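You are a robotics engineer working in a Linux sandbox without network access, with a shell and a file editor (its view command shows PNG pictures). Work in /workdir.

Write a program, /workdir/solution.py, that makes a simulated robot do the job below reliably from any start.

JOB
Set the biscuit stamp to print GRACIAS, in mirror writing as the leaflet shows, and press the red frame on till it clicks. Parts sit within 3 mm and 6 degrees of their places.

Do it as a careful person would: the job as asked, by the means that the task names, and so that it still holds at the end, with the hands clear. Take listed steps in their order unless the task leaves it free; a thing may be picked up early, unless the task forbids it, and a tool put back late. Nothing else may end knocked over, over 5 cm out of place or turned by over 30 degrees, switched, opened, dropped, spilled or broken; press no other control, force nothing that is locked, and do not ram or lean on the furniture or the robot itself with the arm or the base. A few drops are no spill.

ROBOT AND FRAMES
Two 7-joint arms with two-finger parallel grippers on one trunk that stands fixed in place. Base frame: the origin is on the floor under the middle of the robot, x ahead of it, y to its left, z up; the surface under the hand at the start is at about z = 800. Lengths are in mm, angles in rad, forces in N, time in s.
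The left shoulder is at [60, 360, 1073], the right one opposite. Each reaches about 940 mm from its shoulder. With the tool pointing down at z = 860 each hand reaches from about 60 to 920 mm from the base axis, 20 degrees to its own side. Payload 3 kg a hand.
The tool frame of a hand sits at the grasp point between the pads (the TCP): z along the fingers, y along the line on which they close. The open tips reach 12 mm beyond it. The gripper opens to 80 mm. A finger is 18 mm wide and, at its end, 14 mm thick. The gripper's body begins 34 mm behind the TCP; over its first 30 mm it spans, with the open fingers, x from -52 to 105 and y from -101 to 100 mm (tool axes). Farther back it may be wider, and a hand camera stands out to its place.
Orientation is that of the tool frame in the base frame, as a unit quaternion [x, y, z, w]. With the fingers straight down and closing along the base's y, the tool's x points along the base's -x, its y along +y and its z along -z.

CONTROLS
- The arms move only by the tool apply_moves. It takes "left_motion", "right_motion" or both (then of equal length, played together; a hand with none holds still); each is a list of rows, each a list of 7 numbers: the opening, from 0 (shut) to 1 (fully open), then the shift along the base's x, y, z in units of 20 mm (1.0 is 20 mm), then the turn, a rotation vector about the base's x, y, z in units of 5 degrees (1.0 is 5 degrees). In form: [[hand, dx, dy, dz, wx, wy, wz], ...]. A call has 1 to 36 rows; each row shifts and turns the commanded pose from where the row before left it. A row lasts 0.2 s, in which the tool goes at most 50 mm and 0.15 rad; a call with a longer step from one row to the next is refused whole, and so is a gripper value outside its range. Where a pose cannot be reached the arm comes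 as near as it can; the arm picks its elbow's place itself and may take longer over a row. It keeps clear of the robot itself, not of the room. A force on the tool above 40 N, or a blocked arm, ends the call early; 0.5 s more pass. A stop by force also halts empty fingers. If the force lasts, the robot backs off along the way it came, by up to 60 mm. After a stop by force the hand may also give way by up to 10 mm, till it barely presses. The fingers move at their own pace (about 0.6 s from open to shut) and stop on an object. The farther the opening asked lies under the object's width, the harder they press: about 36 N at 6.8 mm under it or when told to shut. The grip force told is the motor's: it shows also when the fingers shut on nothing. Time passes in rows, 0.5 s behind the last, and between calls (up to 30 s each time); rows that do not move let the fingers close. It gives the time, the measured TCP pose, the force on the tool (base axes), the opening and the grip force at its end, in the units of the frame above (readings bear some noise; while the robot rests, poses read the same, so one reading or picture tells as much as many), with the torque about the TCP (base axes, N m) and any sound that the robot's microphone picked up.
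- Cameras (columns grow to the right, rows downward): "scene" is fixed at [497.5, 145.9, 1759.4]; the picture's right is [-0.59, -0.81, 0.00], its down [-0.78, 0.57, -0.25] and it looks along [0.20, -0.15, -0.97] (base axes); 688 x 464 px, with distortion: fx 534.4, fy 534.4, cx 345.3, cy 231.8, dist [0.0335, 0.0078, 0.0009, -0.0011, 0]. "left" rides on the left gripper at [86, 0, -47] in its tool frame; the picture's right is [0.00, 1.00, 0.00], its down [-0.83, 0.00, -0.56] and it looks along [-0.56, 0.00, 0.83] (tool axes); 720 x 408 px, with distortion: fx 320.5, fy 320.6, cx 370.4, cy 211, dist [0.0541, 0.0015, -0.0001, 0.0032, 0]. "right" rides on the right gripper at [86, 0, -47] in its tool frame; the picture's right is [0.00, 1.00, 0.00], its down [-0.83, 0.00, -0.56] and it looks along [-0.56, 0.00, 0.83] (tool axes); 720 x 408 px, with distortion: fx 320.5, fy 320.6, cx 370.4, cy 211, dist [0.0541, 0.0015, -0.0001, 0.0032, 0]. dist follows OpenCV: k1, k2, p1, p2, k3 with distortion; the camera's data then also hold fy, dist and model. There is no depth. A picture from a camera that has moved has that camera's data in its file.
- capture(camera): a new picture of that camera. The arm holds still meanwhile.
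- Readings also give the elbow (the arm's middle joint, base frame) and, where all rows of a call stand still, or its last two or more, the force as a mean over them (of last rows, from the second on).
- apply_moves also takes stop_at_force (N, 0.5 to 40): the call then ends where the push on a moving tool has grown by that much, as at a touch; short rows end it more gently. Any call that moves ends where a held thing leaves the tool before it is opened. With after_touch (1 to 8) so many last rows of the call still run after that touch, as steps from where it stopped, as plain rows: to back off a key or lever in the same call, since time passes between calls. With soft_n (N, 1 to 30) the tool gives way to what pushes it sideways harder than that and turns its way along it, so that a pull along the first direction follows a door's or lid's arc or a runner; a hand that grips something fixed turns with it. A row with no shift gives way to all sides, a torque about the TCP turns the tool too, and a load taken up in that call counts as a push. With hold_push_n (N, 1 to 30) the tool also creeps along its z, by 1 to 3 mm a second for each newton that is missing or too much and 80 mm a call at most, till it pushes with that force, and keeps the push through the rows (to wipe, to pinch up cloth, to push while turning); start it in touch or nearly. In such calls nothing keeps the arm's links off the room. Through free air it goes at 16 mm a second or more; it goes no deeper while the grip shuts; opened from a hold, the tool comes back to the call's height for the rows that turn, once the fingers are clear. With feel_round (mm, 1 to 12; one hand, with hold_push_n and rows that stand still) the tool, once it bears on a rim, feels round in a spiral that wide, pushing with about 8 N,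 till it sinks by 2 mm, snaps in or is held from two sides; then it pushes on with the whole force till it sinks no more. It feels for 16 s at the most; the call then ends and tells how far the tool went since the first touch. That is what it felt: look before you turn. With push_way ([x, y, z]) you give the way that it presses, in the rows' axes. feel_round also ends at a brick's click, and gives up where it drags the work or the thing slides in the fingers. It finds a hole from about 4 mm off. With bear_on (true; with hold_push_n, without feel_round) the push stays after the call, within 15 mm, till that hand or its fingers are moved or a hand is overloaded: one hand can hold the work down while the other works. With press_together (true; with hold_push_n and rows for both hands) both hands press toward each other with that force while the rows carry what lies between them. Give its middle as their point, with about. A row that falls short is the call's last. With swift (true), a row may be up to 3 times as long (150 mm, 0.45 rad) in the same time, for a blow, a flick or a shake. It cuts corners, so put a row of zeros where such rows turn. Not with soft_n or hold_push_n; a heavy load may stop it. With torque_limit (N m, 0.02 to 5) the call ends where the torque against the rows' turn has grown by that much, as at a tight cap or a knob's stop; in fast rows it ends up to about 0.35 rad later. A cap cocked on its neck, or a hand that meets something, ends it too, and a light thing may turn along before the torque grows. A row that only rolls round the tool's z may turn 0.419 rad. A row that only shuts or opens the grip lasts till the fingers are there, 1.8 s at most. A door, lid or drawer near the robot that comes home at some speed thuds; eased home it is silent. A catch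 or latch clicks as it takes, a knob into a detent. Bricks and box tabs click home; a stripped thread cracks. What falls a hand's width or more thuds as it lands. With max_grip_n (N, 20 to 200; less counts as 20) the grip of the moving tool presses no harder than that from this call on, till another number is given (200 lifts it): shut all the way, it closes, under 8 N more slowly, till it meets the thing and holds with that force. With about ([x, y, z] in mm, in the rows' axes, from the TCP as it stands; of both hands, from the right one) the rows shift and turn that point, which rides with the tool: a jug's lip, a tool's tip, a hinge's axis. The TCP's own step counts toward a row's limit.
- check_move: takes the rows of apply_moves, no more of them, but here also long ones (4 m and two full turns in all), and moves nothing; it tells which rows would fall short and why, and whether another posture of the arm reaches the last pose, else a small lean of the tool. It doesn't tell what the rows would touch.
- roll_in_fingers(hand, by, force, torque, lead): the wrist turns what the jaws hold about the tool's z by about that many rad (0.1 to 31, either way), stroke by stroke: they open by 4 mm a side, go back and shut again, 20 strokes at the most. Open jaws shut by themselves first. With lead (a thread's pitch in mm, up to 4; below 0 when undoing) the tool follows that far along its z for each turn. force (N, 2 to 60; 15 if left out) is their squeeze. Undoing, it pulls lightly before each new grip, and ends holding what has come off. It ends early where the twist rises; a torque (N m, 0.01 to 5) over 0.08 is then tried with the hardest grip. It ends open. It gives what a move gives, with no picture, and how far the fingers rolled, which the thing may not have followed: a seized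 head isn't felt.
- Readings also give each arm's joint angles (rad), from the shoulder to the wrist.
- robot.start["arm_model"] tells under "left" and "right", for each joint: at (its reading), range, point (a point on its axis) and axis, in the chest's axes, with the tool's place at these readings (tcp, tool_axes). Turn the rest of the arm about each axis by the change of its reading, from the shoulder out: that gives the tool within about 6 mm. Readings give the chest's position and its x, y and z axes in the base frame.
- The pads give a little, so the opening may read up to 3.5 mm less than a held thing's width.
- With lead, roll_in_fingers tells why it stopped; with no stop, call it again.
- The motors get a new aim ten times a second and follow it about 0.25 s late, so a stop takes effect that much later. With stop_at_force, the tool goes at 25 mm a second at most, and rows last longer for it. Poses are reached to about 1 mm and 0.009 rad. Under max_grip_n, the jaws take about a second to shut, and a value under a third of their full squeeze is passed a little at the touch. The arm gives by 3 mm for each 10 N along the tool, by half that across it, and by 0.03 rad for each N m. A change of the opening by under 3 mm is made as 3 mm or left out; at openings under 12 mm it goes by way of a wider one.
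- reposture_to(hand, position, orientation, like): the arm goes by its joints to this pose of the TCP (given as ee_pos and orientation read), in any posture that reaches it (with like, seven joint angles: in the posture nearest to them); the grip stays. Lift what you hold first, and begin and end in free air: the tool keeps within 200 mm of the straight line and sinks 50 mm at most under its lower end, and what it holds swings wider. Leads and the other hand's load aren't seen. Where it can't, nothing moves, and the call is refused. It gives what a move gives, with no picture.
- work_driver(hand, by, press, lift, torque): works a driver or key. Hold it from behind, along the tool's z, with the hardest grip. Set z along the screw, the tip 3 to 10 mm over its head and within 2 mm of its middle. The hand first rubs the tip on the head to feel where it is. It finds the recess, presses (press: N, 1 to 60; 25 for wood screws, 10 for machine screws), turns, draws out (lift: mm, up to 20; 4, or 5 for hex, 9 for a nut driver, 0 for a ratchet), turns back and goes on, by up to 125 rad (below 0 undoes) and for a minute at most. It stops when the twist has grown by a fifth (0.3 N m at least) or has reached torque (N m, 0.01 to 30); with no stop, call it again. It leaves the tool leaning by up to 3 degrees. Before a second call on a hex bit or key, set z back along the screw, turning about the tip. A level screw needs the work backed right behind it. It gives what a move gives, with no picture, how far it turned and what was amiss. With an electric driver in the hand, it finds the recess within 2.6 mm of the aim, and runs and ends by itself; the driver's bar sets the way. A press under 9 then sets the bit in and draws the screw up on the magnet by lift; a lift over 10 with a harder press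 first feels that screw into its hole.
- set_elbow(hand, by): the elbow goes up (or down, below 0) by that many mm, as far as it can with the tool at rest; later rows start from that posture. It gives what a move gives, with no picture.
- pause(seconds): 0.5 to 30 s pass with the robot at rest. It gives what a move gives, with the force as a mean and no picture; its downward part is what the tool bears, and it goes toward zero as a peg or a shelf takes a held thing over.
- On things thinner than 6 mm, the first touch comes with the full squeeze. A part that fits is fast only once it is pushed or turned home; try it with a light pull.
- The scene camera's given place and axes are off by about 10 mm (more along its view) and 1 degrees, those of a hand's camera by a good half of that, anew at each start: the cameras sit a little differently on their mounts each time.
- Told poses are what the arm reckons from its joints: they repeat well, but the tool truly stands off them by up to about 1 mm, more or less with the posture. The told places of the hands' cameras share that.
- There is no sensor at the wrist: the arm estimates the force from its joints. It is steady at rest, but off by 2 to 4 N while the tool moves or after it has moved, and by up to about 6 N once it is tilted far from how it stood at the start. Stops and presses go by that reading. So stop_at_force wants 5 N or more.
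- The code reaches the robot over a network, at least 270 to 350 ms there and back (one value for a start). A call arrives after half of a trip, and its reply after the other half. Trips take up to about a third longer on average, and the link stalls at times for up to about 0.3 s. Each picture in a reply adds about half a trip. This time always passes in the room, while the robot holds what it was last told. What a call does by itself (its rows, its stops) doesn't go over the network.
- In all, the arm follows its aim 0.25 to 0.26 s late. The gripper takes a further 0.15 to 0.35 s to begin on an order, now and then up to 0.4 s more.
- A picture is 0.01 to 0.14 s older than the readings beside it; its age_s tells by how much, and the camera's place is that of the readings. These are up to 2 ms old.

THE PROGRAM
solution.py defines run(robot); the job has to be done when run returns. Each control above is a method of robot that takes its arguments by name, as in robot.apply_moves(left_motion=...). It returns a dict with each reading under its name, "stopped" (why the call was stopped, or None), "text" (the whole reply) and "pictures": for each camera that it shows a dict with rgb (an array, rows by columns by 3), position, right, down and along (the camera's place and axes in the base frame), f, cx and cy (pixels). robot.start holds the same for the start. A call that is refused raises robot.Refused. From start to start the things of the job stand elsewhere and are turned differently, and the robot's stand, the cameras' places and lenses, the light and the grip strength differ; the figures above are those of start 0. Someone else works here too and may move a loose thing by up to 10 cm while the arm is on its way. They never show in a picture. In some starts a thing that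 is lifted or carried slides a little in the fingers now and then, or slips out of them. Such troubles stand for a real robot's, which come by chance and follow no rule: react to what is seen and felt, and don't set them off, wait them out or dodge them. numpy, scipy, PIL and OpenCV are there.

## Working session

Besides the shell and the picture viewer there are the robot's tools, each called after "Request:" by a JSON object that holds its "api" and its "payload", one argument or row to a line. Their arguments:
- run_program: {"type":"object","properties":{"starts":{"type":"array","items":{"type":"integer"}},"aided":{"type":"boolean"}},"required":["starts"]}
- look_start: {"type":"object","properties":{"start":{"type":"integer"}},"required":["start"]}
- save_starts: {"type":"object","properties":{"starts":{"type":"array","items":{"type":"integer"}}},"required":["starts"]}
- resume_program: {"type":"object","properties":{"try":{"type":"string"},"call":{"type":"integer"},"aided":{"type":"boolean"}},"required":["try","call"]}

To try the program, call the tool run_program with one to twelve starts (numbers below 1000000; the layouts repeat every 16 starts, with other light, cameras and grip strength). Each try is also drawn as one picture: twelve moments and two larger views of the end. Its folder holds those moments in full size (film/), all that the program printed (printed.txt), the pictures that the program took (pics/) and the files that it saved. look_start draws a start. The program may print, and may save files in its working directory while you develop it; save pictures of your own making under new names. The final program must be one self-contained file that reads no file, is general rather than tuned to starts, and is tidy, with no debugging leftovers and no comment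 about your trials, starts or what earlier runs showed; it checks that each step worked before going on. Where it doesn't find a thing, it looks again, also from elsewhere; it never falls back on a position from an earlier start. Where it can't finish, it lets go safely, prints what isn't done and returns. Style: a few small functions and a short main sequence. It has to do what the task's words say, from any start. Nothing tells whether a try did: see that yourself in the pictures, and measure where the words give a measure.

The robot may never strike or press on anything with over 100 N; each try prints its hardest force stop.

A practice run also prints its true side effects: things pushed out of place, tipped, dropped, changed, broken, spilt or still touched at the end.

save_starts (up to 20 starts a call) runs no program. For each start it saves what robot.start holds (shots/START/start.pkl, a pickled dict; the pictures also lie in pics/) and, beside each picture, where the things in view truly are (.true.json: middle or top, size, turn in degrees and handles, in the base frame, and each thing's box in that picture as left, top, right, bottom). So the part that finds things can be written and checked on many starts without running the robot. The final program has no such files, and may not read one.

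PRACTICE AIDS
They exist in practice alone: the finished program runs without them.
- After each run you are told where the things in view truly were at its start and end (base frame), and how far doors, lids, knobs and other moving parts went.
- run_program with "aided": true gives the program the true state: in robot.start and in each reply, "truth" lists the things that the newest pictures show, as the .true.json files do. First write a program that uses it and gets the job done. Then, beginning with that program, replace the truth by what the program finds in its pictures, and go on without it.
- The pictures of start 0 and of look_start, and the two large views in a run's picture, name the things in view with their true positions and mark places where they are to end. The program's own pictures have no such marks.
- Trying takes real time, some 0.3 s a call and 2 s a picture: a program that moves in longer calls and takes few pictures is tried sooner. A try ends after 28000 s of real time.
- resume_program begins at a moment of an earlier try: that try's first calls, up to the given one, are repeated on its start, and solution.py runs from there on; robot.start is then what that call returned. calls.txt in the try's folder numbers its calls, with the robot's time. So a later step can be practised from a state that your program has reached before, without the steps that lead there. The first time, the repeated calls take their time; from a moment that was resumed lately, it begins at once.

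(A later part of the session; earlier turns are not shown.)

View /workdir/v/a.png

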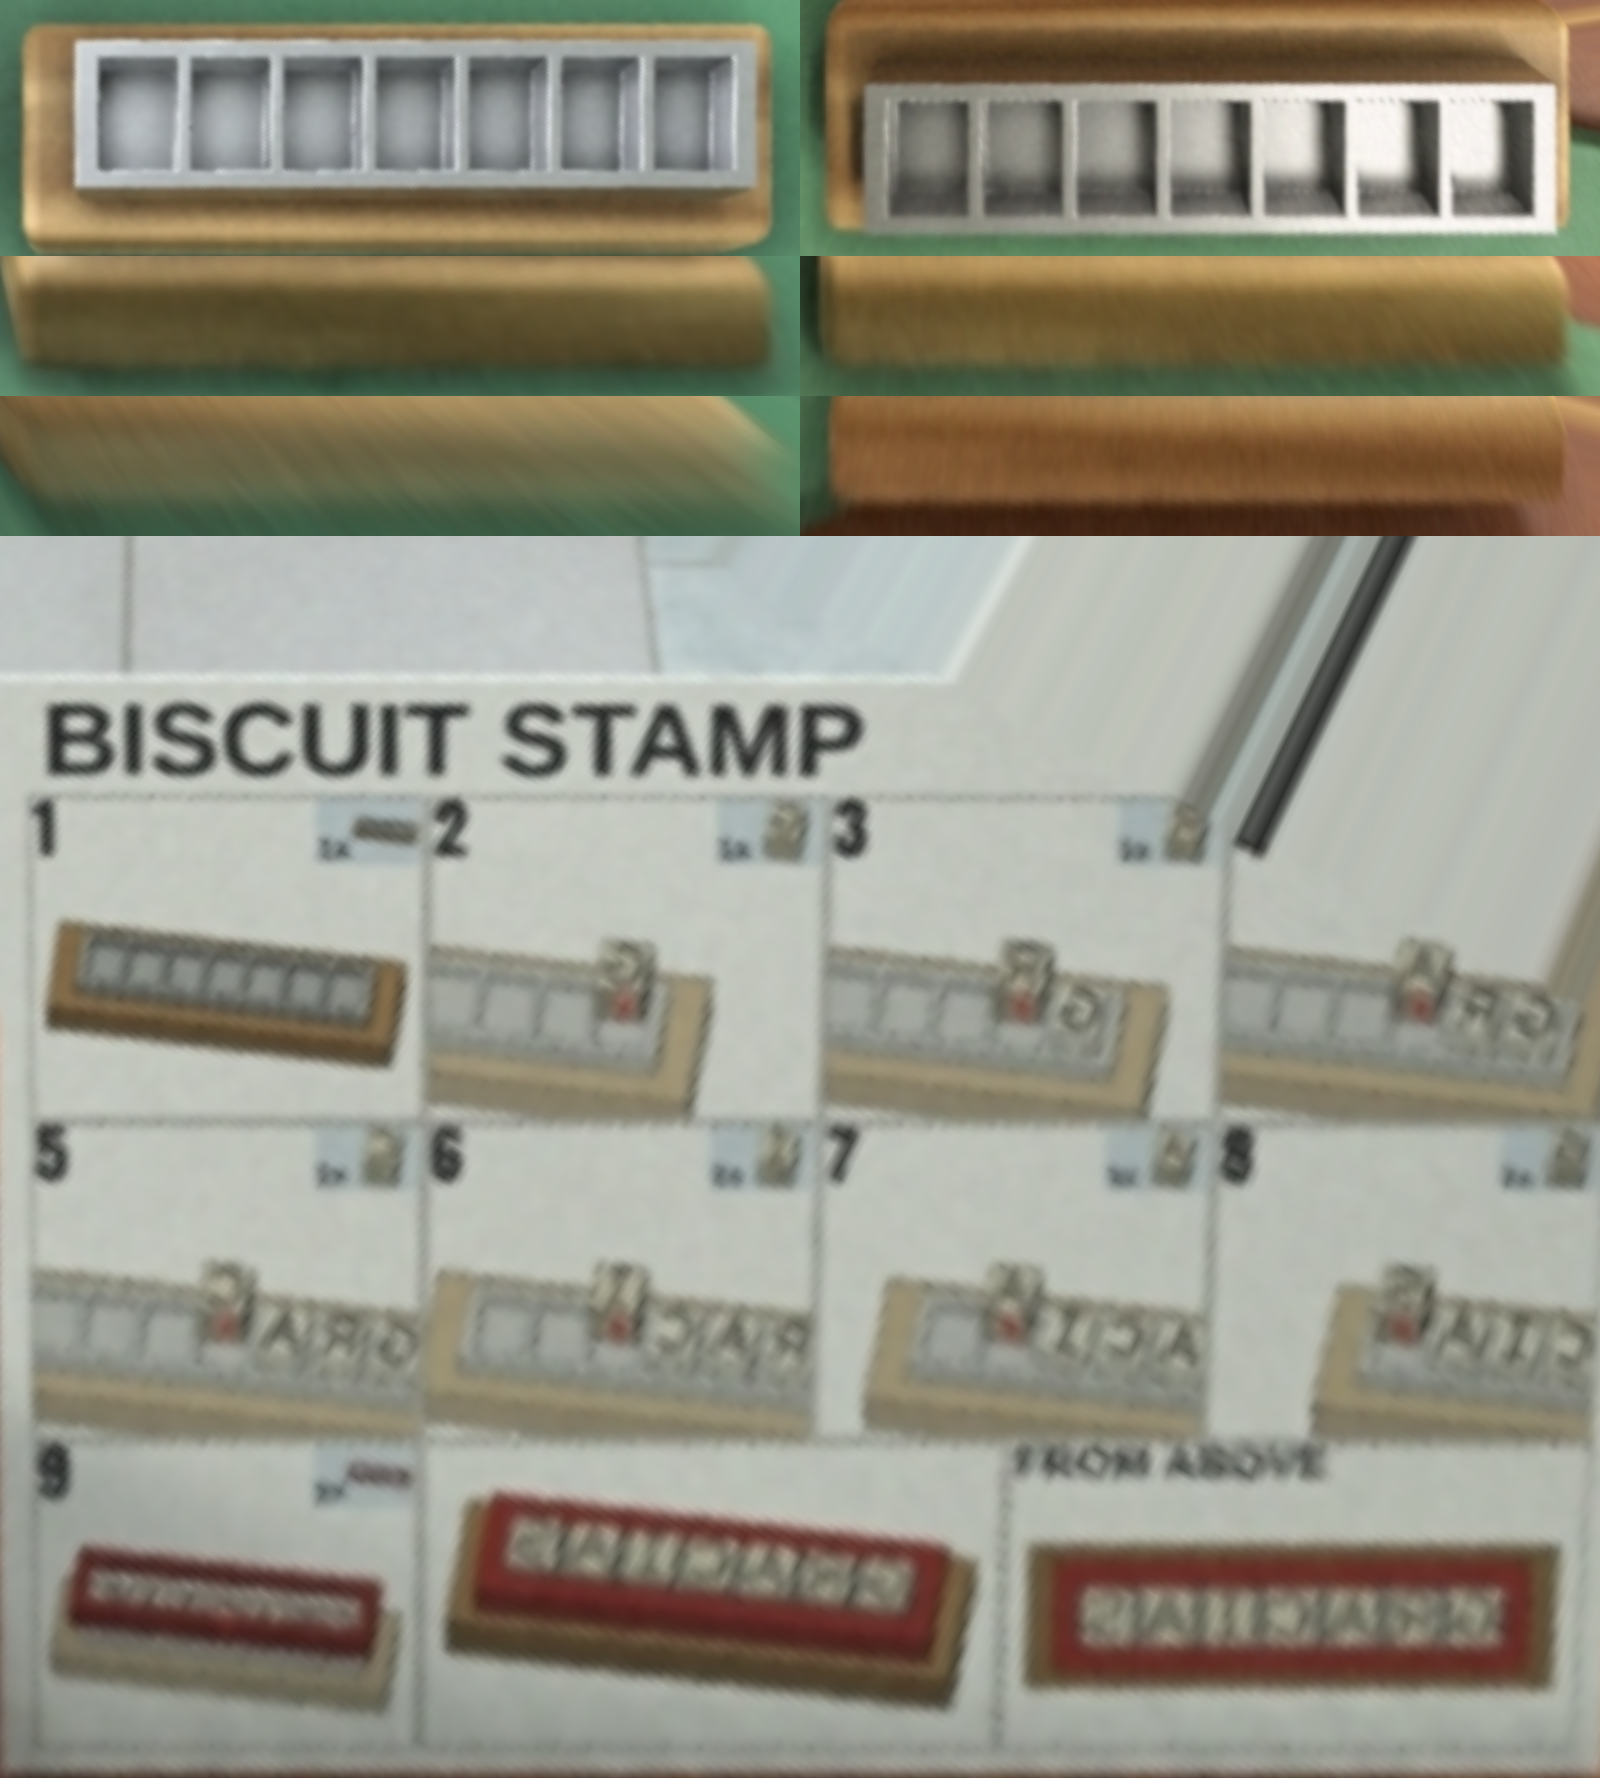

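```bash
cd /workdir && ls && wc -l src/* && cat mk.sh mkx.sh
```

```text
dbg.py
devlib.py
fake.py
letters.pkl
m1.pkl
m1.py
m2.py
meas.py
mk.sh
mkx.sh
off.py
pics
runs
shots
solution.py
src
start0
t1.py
t2.py
t3.py
t4.py
t5.py
t6.py
t7.py
t8.py
things
things.pkl
tools.py
v
   82 src/a_geom.py
  219 src/b_view.py
  226 src/c_find.py
   17 src/c_find0.py
   75 src/core0.py
  232 src/d_arm.py
  132 src/e_plan.py
  259 src/f_job.py
   21 src/x_elbow.py
   24 src/x_state.py
   54 src/x_survey.py
   22 src/x_try.py
   41 src/z_dev.py
 1404 total
cd /workdir; cat src/a_geom.py src/b_view.py src/c_find.py src/d_arm.py src/e_plan.py src/f_job.py src/z_dev.py > solution.py; python3 -m pyflakes solution.py 2>/dev/null; python3 -c "import solution"
cd /workdir; cat src/a_geom.py src/b_view.py src/c_find.py src/d_arm.py src/e_plan.py src/f_job.py src/x_state.py ${1:-src/x_try.py} src/z_dev.py > solution.py; python3 -c "import solution"
```

```bash
cd /workdir && cat src/a_geom.py src/b_view.py
```

```text
"""Set the biscuit stamp to GRACIAS and press its frame on.

Lengths are in mm, angles in degrees, and poses are 4 x 4 matrices in the base frame.
"""
from collections import namedtuple
from itertools import product

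import cv2
import numpy as np
from numpy.linalg import inv, norm
from scipy.spatial.transform import Rotation

WORD = "GRACIAS"
TABLE = 800.0


class Trouble(Exception):
    """A step did not go as planned."""


# ---------------------------------------------------------------- geometry

def shift(x=0.0, y=0.0, z=0.0):
    T = np.eye(4)
    T[:3, 3] = x, y, z
    return T


def turn(x=0.0, y=0.0, z=0.0):
    T = np.eye(4)
    T[:3, :3] = cv2.Rodrigues(np.radians([x, y, z]))[0]
    return T


def placed(T, point):
    """The orientation of T at another point."""
    return shift(*(point - T[:3, 3])) @ T


def nudged(T, step):
    """T shifted by step[:3] and turned about its origin by step[3:], in base axes."""
    return placed(turn(*step[3:]) @ T, T[:3, 3] + step[:3])


def step_between(A, B):
    spin = Rotation.from_matrix(B[:3, :3] @ A[:3, :3].T).as_rotvec()
    return np.r_[B[:3, 3] - A[:3, 3], np.degrees(spin)]


def apply(T, points):
    return np.asarray(points) @ T[:3, :3].T + T[:3, 3]


def dot(a, b):
    return (a * b).sum(-1, keepdims=True)


def unit(a):
    return a / norm(a, axis=-1, keepdims=True)


def lean_of(T):
    """The angle between the z axis of T and straight up."""
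    return np.degrees(np.arccos(np.clip(T[2, 2], -1, 1)))


def box(x, y, z0, z1):
    return (-x, -y, z0), (x, y, z1)


def corners(boxes):
    return np.array([c for low, high in boxes for c in product(*zip(low, high))], float)


def lattice(low, high, gap):
    """Points on the faces of a box."""
    axes = [np.linspace(a, b, int(np.ceil((b - a) / gap)) + 1) for a, b in zip(low, high)]
    points = np.array(list(product(*axes)))
    return points[((points == low) | (points == high)).any(1)]


DOWN = turn(y=180)


# ---------------------------------------------------------------- pictures

def sample(image, uv):
    maps = uv.reshape(-1, uv.shape[-2], 2).astype(np.float32)
    values = cv2.remap(image, maps, None, cv2.INTER_LINEAR, borderMode=cv2.BORDER_REPLICATE)
    return values.reshape(uv.shape[:-1] + image.shape[2:])


def told_pose(picture):
    u, _, vt = np.linalg.svd(np.array([picture[k] for k in ("right", "down", "along")]).T)
    T = shift(*picture["position"])
    T[:3, :3] = u @ vt
    return T


class Camera:
    """A camera, with the corrections for its place and its colour cast."""

    FIRMNESS = (0.3, 0.3, 0.3, 2, 2, 2)

    def __init__(self, robot, name):
        self.robot, self.name, self.mount, self.cast = robot, name, np.eye(4), 0.0

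    def look(self):
        return View(self, self.robot.capture(camera=self.name)["pictures"][self.name])


class View:
    """One picture with its geometry."""

    FIRMNESS = (2, 2, 2, 12, 12, 12)

    def __init__(self, camera, picture):
        self.camera, self.told, self.mount = camera, told_pose(picture), np.eye(4)
        self.focal = np.array([picture["f"], picture["fy"]])
        self.centre = np.array([picture["cx"], picture["cy"]])
        self.dist = picture["dist"]
        self.image = cv2.GaussianBlur(picture["rgb"].astype(np.float32), (0, 0), 0.6)
        log = np.log(self.image + 8)
        self.blue = log[..., 2] - log[..., 1]
        self.warmth = log[..., 0] - log[..., 1] + 0.6 * self.blue
        self.open = np.pad(np.ones(np.subtract(self.blue.shape, 8), np.float32), 4)
        self.maps = {}

    def map(self, colour):
        if (colour, self.camera.cast) not in self.maps:
            self.maps[colour, self.camera.cast] = colour(self).astype(np.float32)
        return self.maps[colour, self.camera.cast]

    @property
    def pose(self):
        return self.told @ self.camera.mount @ self.mount

    def project(self, points):
        local = apply(inv(self.pose), points)
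        x, y = (local[..., i] / np.maximum(local[..., 2], 1) for i in (0, 1))
        k1, k2, p1, p2, k3 = self.dist
        r2 = np.minimum(x * x + y * y, 4)
        gain = 1 + r2 * (k1 + r2 * (k2 + r2 * k3))
        return self.centre + self.focal * np.stack([x * gain + 2 * p1 * x * y + p2 * (r2 + 2 * x * x),
                                                    y * gain + 2 * p2 * x * y + p1 * (r2 + 2 * y * y)], -1)

    def cover(self, points):
        """Mark the outline of these points as not to be looked at."""
        outline = cv2.convexHull(self.project(points).clip(-3000, 3000).astype(np.int32))
        cv2.fillConvexPoly(self.open, outline, 0)

    def shows(self, uv):
        return sample(self.open, uv) > 0.99


def ramp(values, low, high):
    return np.clip((values - low) / (high - low), 0, 1)


def green(view):
    return ramp(view.warmth - view.camera.cast, -0.2, -0.4)


def scarlet(view):
    return ramp(view.warmth - view.camera.cast, 0.4, 0.7)


def foreign(view):
    """Neither board nor table; nan where the frame is in the way."""
    colour = (1 - green(view)) * ramp(view.warmth - view.camera.cast, 0.2, 0.1)
    return np.where(scarlet(view) > 0.3, np.nan, colour)


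def pale(view):
    return foreign(view) * ramp(view.blue, -0.45, -0.3)


def dark(view):
    return -view.image.mean(2)


def grid(xs, ys, z):
    return np.stack(np.broadcast_arrays(xs[:, None], ys[None], z), -1).astype(float)


# ---------------------------------------------------------------- fitting shapes to edges

def ring(x, y, z, middle=0.0):
    points = [(middle + i * x, j * y, z) for i, j in ((-1, -1), (1, -1), (1, 1), (-1, 1))]
    return [(points[i - 1], points[i]) for i in range(4)]


def posts(x, y, z0, z1):
    return [((i, j, z0), (i, j, z1)) for i in (-x, x) for j in (-y, y)]


class Shape:
    """The boxes that make up a part, and points along the edges that show in the given tone."""

    def __init__(self, boxes, edges, gap, tone=lambda view: view.image):
        self.boxes, self.corners, self.tone = np.array(boxes, float), corners(boxes), tone
        points, ways = [], []
        for a, b in np.array(edges, float):
            count = max(2, round(norm(b - a) / gap))
            points += list(np.linspace(a, b, count + 2)[1:-1])
            ways += [(b - a) / norm(b - a)] * count
        self.points, self.ways = np.array(points), np.array(ways)


class Thing:
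    def __init__(self, shape, pose, letter=None):
        self.shape, self.pose, self.letter = shape, pose, letter

    @property
    def place(self):
        return self.pose[:3, 3]

    def hides(self, points, eye):
        T = inv(self.pose)
        points = apply(T, points)[:, None]
        ray = apply(T, eye) - points + 1e-9
        a, b = (self.shape.boxes[:, 0] + 0.15 - points) / ray, (self.shape.boxes[:, 1] - 0.15 - points) / ray
        enter, leave = np.minimum(a, b).max(2), np.maximum(a, b).min(2)
        return ((leave > np.maximum(enter, 0)) & (enter < 1)).any(1)


BOARD = Shape([box(220, 140, -11.5, -0.5)], ring(220, 140, -0.5) + ring(220, 140, -11), 10, lambda v: 150 * v.warmth)
LEAFLET = Shape([box(210, 163, -1, 0)], ring(210, 163, 0), 10, lambda v: 150 * v.warmth)
TILE = Shape([box(9, 13, 0, 11), box(9, 11, 10, 20.7)],
             ring(9, 13, 0) + ring(9, 13, 11)[1::2] + ring(9, 11, 20.7)
             + posts(9, 13, 0, 11) + posts(9, 11, 11, 20.7), 1.5)
BLOCK = Shape([box(95, 28, -39, -12), box(81, 17.5, -13, -0.1)],
              ring(81, 17.5, 0) + [e for i in range(-3, 4) for e in ring(9.5, 13.5, 0, 22 * i)], 3)
TRAY = Shape(BLOCK.boxes, ring(81, 17.5, 0), 3, lambda v: 150 * v.blue)
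FRAME = Shape([((-85.5, -22, 0), (85.5, -12.2, 19.5)), ((-85.5, 12.2, 0), (85.5, 22, 19.5)),
               ((-85.5, -22, 0), (-77, 22, 19.5)), ((77, -22, 0), (85.5, 22, 19.5))],
              ring(85.5, 22, 0) + ring(85.5, 22, 19.5) + ring(77, 12.2, 19.5) + posts(85.5, 22, 0, 19.5), 3)


def edge_offsets(image, uv, normal, reach):
    """How far along each normal the nearest clear edge lies, and whether there is one."""
    steps = np.arange(-reach - 1, reach + 1.01, 0.5)
    line, side = uv[:, None] + normal[:, None] * steps[:, None], normal[:, None, ::-1] * (-1.2, 1.2)
    profile = sum(sample(image, line + k * side) for k in (-1, 0, 1)).reshape(len(uv), len(steps), -1) / 3
    slope, steps = norm(profile[:, 2:] - profile[:, :-2], axis=2), steps[2:-2]
    a, b, c = slope[:, :-2], slope[:, 1:-1], slope[:, 2:]
    merit = np.where((b >= a) & (b >= c) & (b > 4), np.minimum(b, 25) * np.exp(-(steps / reach) ** 2), 0)
    best = np.arange(len(uv)), merit.argmax(1)
    a, b, c = a[best], b[best], c[best]
    return steps[best[1]] + 0.25 * (a - c) / np.minimum(a - 2 * b + c, -1e-6), merit[best] > 0


def edge_terms(thing, view, reach, others):
    """Offsets of a thing's edges in a picture, and how they change as the thing moves."""
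    points = apply(thing.pose, thing.shape.points)
    uv = view.project(points)
    seen = view.shows(uv)
    for other in [thing] + [o for o in others if o is not thing]:
        seen[seen] = ~other.hides(points[seen], view.pose[:3, 3])
    if not seen.any():
        return np.zeros((0, 3)), np.zeros((0, 3)), np.zeros(0), 0
    points, uv = points[seen], uv[seen]
    slopes = (view.project(points[:, None] + 0.1 * np.eye(3)) - uv[:, None]) / 0.1
    along = np.einsum("ni,nij->nj", thing.shape.ways[seen] @ thing.pose[:3, :3].T, slopes)
    normal = along[:, ::-1] * (1, -1) / norm(along, axis=1)[:, None]
    offset, found = edge_offsets(thing.shape.tone(view), uv, normal, reach)
    return points[found], np.einsum("nij,nj->ni", slopes, normal)[found], offset[found], len(points)


def fit(things, views, reaches, others=(), cameras=(), firmness=(0.1, 0.1, 0.1, 0.05, 0.05, 0.05)):
    """Move things, and the mounts of these cameras or views, till the edges lie on those in the pictures.

    Returns the share of the edge points that then agree.
    """
    first = [t.pose for t in things]
    prior = np.r_[np.tile(firmness, len(things)), np.ravel([c.FIRMNESS for c in cameras])] ** 2
    for reach in reaches:
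        rows, offsets, total = [], [], 0
        for (i, thing), view in product(enumerate(things), views):
            points, slope, offset, count = edge_terms(thing, view, reach, others)
            row = np.zeros((len(points), len(things) + len(cameras), 6))
            row[:, i] = np.c_[slope, np.radians(np.cross(points - thing.place, slope))]
            for j, camera in enumerate(cameras, len(things)):
                if camera in (view, view.camera):
                    axes, eye = view.pose[:3, :3], view.pose[:3, 3]
                    row[:, j] = -np.c_[slope @ axes, np.radians(np.cross(points - eye, slope)) @ axes]
            rows.append(row.reshape(len(points), len(prior)))
            offsets.append(offset)
            total += count
        J, offset = np.concatenate(rows), np.concatenate(offsets)
        gone = np.concatenate([step_between(T, t.pose) for T, t in zip(first, things)]
                              + [step_between(np.eye(4), c.mount) for c in cameras])
        step = np.zeros(len(prior))
        for _ in range(6):
            weight = 1 / (1 + ((offset - J @ step) / max(0.4, reach / 3)) ** 2)
            step = np.linalg.solve(J.T @ (J * weight[:, None]) + np.diag(prior), J.T @ (weight * offset) - prior * gone)
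        for thing, part in zip(things, step.reshape(-1, 6)):
            thing.pose = nudged(thing.pose, part)
        for camera, part in zip(cameras, step.reshape(-1, 6)[len(things):]):
            camera.mount = camera.mount @ nudged(np.eye(4), part)
    return (abs(offset - J @ step) < 0.8).sum() / (total + 20)
```

```bash
cd /workdir && cat src/c_find.py
```

```text
# ---------------------------------------------------------------- finding things

def gather(views, colour, points):
    """How much each point has a colour in each view; nan where it does not show."""
    uvs = [view.project(points) for view in views]
    return np.array([np.where(v.shows(uv), sample(v.map(colour), uv), np.nan) for v, uv in zip(views, uvs)])


def mean_of(values, weights=1.0):
    weights = np.isfinite(values) * weights
    return (np.nan_to_num(values) * weights).sum(0) / np.maximum(weights.sum(0), 1e-6)


def mostly(values):
    """A mean over views in which the few that say no count for more."""
    return mean_of(values, 1 / (np.nan_to_num(values) + 0.25))


def find_board(views):
    """The green board, with its y axis toward the leaflet."""
    points = grid(np.arange(200, 1200, 2), np.arange(-700, 700, 2), TABLE + 12)
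    mask = cv2.morphologyEx(np.uint8(mean_of(gather(views, green, points)) > 0.5), cv2.MORPH_OPEN, disc(2))
    outlines = cv2.findContours(mask, cv2.RETR_EXTERNAL, cv2.CHAIN_APPROX_SIMPLE)[0]
    (j, i), size, angle = cv2.minAreaRect(max(outlines, key=cv2.contourArea))
    yaw = 90 - angle if size[0] > size[1] else -angle
    poses = [shift(*points[round(i), round(j)]) @ turn(z=yaw + half) for half in (0, 180)]
    beyond = grid(np.arange(-150, 150, 10), np.arange(200, 280, 10), 30)
    return Thing(BOARD, max(poses, key=lambda T: mean_of(gather(views, pale, apply(T, beyond))).mean()))


def calibrate(views, cameras):
    """Find the board, and correct the cameras till all views agree on it."""
    board = find_board([view for view in views if view.camera.name != "scene"])
    fit([board], views, (30, 20, 12, 6, 3, 2, 2), cameras=cameras, firmness=(0.01, 0.01, 3, 10, 10, 0.01))
    fit([board], views, (3, 2, 2), cameras=views, firmness=(10, 10, 10, 30, 30, 30))
    top = apply(board.pose, grid(np.arange(-200, 200, 10), np.arange(-120, 120, 10), 0))
    for camera in cameras:
        camera.cast = np.nanmedian(gather([v for v in views if v.camera is camera], lambda v: v.warmth, top)) + 0.53
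    return board


def best_fit(shape, guesses, views, reaches, others=(), **options):
    """The best of the fits from several first guesses, and the share of its edges that agree."""
    things = [Thing(shape, T) for T in guesses]
    return max(((t, fit([t], views, reaches, others, **options)) for t in things), key=lambda pair: pair[1])


def find_leaflet(views, board):
    """The leaflet, which leans back from a foot behind the board."""
    def standing(x, y):
        return board.pose @ shift(x, y, -9) @ turn(52.4) @ shift(0, 163)

    def contrast(T, inside, outside):
        return np.subtract(*(mean_of(gather(views, pale, apply(T, points))).mean() for points in (inside, outside)))

    foot, sides = grid(np.arange(-160, 160, 8), np.arange(2, 8, 2), 0), grid(np.array([-1, 1]), np.arange(-160, -60, 4), 0)
    y = max(range(140, 260, 3), key=lambda y: contrast(standing(0, y), foot - (0, 163, 0), -foot - (0, 163, 0)))
    x = max(range(-90, 90, 3), key=lambda x: contrast(standing(x, y), sides * (206, 1, 1), sides * (214, 1, 1)))
    leaflet = Thing(LEAFLET, standing(x, y))
    fit([leaflet], views, (5, 3, 2, 2), [board], firmness=(0.3, 0.3, 10, 10, 10, 0.3))
    return leaflet


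def surface(board, points):
    return TABLE + 12 * (abs(apply(inv(board.pose), points)[..., :2]) < (220, 140)).all(-1)


def table_map(views, colour, board, leaflet, height, gap, width):
    """A map, in the board's axes, of the things of a colour that reach this height and are under this width."""
    points = apply(board.pose, grid(np.arange(-420, 420, gap), np.arange(-380, 220, gap), 0))
    points[..., 2] = surface(board, points) + height
    local = apply(inv(leaflet.pose), points)
    shown = gather(views, colour, points)
    blank = (local[..., 2] < 2) & (abs(local[..., 0]) < 212) | (np.isfinite(shown).sum(0) < 2)
    colours = np.where(blank, 1, mostly(shown)).astype(np.float32)
    return cv2.morphologyEx(colours, cv2.MORPH_TOPHAT, np.ones((width // gap + 1,) * 2)) * ~blank, points


def find_bar(colours, points, length, width):
    """The pose, on the table, of the rectangle that stands out best on a map with 2 mm cells."""
    best = -1, None
    for yaw in range(0, 180, 3):
        along, across, _ = np.moveaxis(abs(apply(turn(z=-yaw), grid(*[np.arange(-110, 111, 2)] * 2, 0))), -1, 0)
        inner = (along < length / 2) & (across < width / 2)
        outer = (along < length / 2 + 10) & (across < width / 2 + 10) & ~inner
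        scores = cv2.filter2D(colours, -1, inner / inner.sum() - 0.7 * outer / outer.sum())
        if scores.max() > best[0]:
            best = scores.max(), shift(*points[np.unravel_index(scores.argmax(), scores.shape)][:2], TABLE) @ turn(z=yaw)
    way = points[1, 0] - points[0, 0]
    return best[1] @ turn(z=np.degrees(np.arctan2(way[1], way[0])))


def find_block(views, board, leaflet, others):
    T = find_bar(*table_map(views, foreign, board, leaflet, 18, 2, 90), 190, 56)
    guesses = [T @ shift(z=z) @ turn(y=tilt) for z, tilt in ((39, 0), (51, 0), (48, 5), (48, -5))]
    block = Thing(BLOCK, best_fit(TRAY, guesses, views, (10, 6, 4, 3, 2), others)[0].pose)
    return block, fit([block], views, (2, 1.5, 1.5), others)


def find_frame(views, board, leaflet, others):
    T = find_bar(*table_map(views, scarlet, board, leaflet, 15, 2, 80), 171, 44)
    rests = (0, 0, 0), (12, 0, 0), (7, 16, 0), (7, -16, 0), (8, 0, 7), (8, 0, -7)
    guesses = [T @ shift(0, y, z) @ turn(a, b) for y, (z, a, b) in product((-4, 0, 4), rests)]
    return best_fit(FRAME, guesses, views, (5, 4, 3, 2, 1.5, 1.5), others)


# ---------------------------------------------------------------- letter tiles

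def arc(x, y, rx, ry, first, last):
    angles = np.radians(np.linspace(first, last, 24))
    return list(np.c_[x + rx * np.cos(angles), y + ry * np.sin(angles)])


BOWL = [(4.6, -8.2), (4.6, 8.1)] + arc(-1, 3.75, 4.2, 4.35, 90, 270) + [(4.6, -0.6)]
HOOK = [(-4.5, 5.3), (-2.5, 7.5), (0, 8), (3, 7.4), (4.8, 4.3), (4, 1.5), (0, 0)]
STROKES = {  # the middle lines of the mirrored letters, as seen from above
    "G": [arc(0, 0, 6, 8.2, 135, -180) + [(0, -0.5)]],
    "R": [BOWL, [(-0.4, -1), (-5.7, -8.2)]],
    "A": [[(-6.1, -8.2), (0, 8.2), (6.2, -8.2)], [(-4, -2.8), (4, -2.8)]],
    "C": [arc(-0.5, 0, 6, 8.2, 135, -135)],
    "I": [[(0, -8), (0, 8)], [(-3, 8.1), (3, 8.1)], [(-3, -8.1), (3, -8.1)]],
    "S": [HOOK, np.negative(HOOK)],
    "U": [[(5.1, 8.1)] + arc(0, -3, 5.1, 5.4, 0, -180) + [(-5.1, 8.1)]],
    "P": [BOWL],
    "E": [[(-5, 8.1), (4.8, 8.1), (4.8, -8.1), (-5, -8.1)], [(4.8, 0), (-3.3, 0)]],
}
FACE = grid(np.arange(-9.5, 9.6, 0.5), np.arange(-11.5, 11.6, 0.5), 23)
RESTS = [turn(), turn(y=90), turn(y=-90), turn(90), turn(-90), turn(180)]
MIDDLE = np.array([0, 0, 10.5])


def glyph(letter):
    lines = [np.int32(np.array(line)[:, ::-1] * 10 + (100, 80)) for line in STROKES[letter]]
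    return cv2.GaussianBlur(cv2.polylines(np.zeros((161, 201), np.float32), lines, False, 1, 26), (0, 0), 8)[::5, ::5].copy()


GLYPHS = {letter: glyph(letter) for letter in STROKES}


def read_letter(tile, views, others):
    """How well each letter, upright or turned round, matches the tile's face; and how well the face shows."""
    points, keys = apply(tile.pose, FACE), list(product(GLYPHS, (1, -1)))
    scores, weights = [np.zeros(len(keys))], [1e-6]
    for view, face in zip(views, gather(views, dark, points)):
        ray = view.pose[:3, 3] - tile.place
        facing = unit(ray) @ tile.pose[:3, 2]
        hidden = any(o.hides(points[::19, ::23].reshape(-1, 3), view.pose[:3, 3]).mean() > 0.3 for o in others)
        if facing > 0.3 and np.isfinite(face).all() and not hidden:
            scores.append([cv2.matchTemplate(face[::way, ::way].astype(np.float32), GLYPHS[letter], cv2.TM_CCOEFF_NORMED).max()
                           for letter, way in keys])
            weights.append((facing * view.focal[0] / norm(ray)) ** 2)
    return dict(zip(keys, np.average(scores, 0, weights))), sum(weights)


def tile_spots(views, board, leaflet, others):
    """Poses, with their yaw up to a quarter turn, of the small pale things on board and table."""
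    colours, points = table_map(views, pale, board, leaflet, 15, 1, 44)
    for other in others:
        colours[(abs(apply(inv(other.pose), points)) < other.shape.corners.max(0) + (2, 2, 99)).all(-1)] = 0
    strength = cv2.GaussianBlur(cv2.morphologyEx(colours, cv2.MORPH_OPEN, disc(5)), (0, 0), 6)
    spots = []
    for i, j in np.argwhere((strength > 0.45) & (strength == cv2.dilate(strength, disc(13)))):
        patch = cv2.GaussianBlur(cv2.getRectSubPix(colours, (41, 41), (float(j), float(i))), (0, 0), 1)
        slope = np.dot((1, 1j), np.reshape(np.gradient(patch), (2, -1)))
        yaw = np.angle((abs(slope) ** 2 * np.exp(4j * np.angle(slope))).sum(), deg=True) / 4
        spots.append(placed(board.pose, points[i, j]) @ turn(z=yaw))
    return spots


def resting(T, point, height):
    """A tile turned like T, with its middle over the point and its lowest corner at this height."""
    middle, lowest = T[:3, :3] @ MIDDLE, (TILE.corners @ T[2, :3]).min()
    return placed(T, np.r_[point[:2] - middle[:2], height - lowest])


def judged(tile, agreement, views, others):
    """The merit of a fitted tile. It gets its letter, and is turned so that this stands along its y axis."""
    matches, shown = read_letter(tile, views, others)
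    letter, way = max(matches, key=matches.get)
    tile.pose = tile.pose @ turn(z=90 - 90 * way)
    tile.letter = letter if matches[letter, way] > 0.65 else None
    return agreement + 0.5 * min(shown, 1) * (matches[letter, way] - 0.55)


def find_tile(spot, views, board, others):
    """The tile at a spot: standing if that fits, else lying, else leaning on something; or None."""
    point = spot[:3, 3]
    heights = {surface(board, point + (x, y, 0)) for x, y in product((-14, 14), repeat=2)}
    standing = [turn(z=yaw) @ rest for rest in RESTS[::5] for yaw in range(0, 180, 30)]
    lying = [turn(z=yaw) @ rest for rest in RESTS[1:4:2] for yaw in range(0, 360, 30)]
    leaning = [turn(*lean) @ T for T in standing[:6] + lying[::3] for lean in ((28, 0), (-28, 0), (0, 28), (0, -28))]
    best = 0.62, None
    for turns, firmness in ((standing[:6:3], 1), (standing + lying, 1), (leaning, 0.05)):
        for T, height in product(turns, heights):
            tile = Thing(TILE, resting(spot @ T, point, height))
            agreement = fit([tile], views, (5, 4, 3, 2, 1.5), others, firmness=(0.1, 0.1, 0.3, firmness, firmness, 0.05))
            if agreement > best[0] - 0.2:
                best = max(best, (judged(tile, agreement, views, others), tile), key=lambda pair: pair[0])
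        if best[0] > 0.76:
            break
    return best


def bare_relief(board, leaflet, relief):
    """The relief with board and leaflet on it."""
    relief.add(apply(board.pose, BOARD.corners))
    for y in range(-163, 163, 4):
        relief.add(apply(leaflet.pose, corners([((-211, y, 0), (211, y + 4, 0))])))
    relief.add(apply(leaflet.pose, corners([((-211, 163, 0), (211, 163, -90))])))
    return relief


def find_relief(views, board, leaflet, things):
    """All that stands about but for these things: what is small counts as low, what is wide or unseen as tall."""
    relief, movable = Relief(), Relief().among([*things, leaflet])
    cells = grid(*(low + np.arange(2, size, 4) for low, size in zip(Relief.CORNER, Relief.SIZE)), TABLE)
    filled = movable.under(cells, movable.wide) == TABLE
    for level, width, overhang, height in ((16, 3, 0, 44), (45, 13, 2, 120)):
        points = cells + (0, 0, level)
        unseen = ~np.any([view.shows(view.project(points)) for view in views], 0)
        filled &= (mostly(gather(views, foreign, points)) > 0.45) | unseen
        filled = cv2.dilate(cv2.erode(np.uint8(filled), np.ones((width, width))), np.ones((width + 2 * overhang,) * 2)) > 0
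        relief.heights[np.kron(filled, np.ones((4, 4), bool))] = TABLE + height
    return bare_relief(board, leaflet, relief)
```

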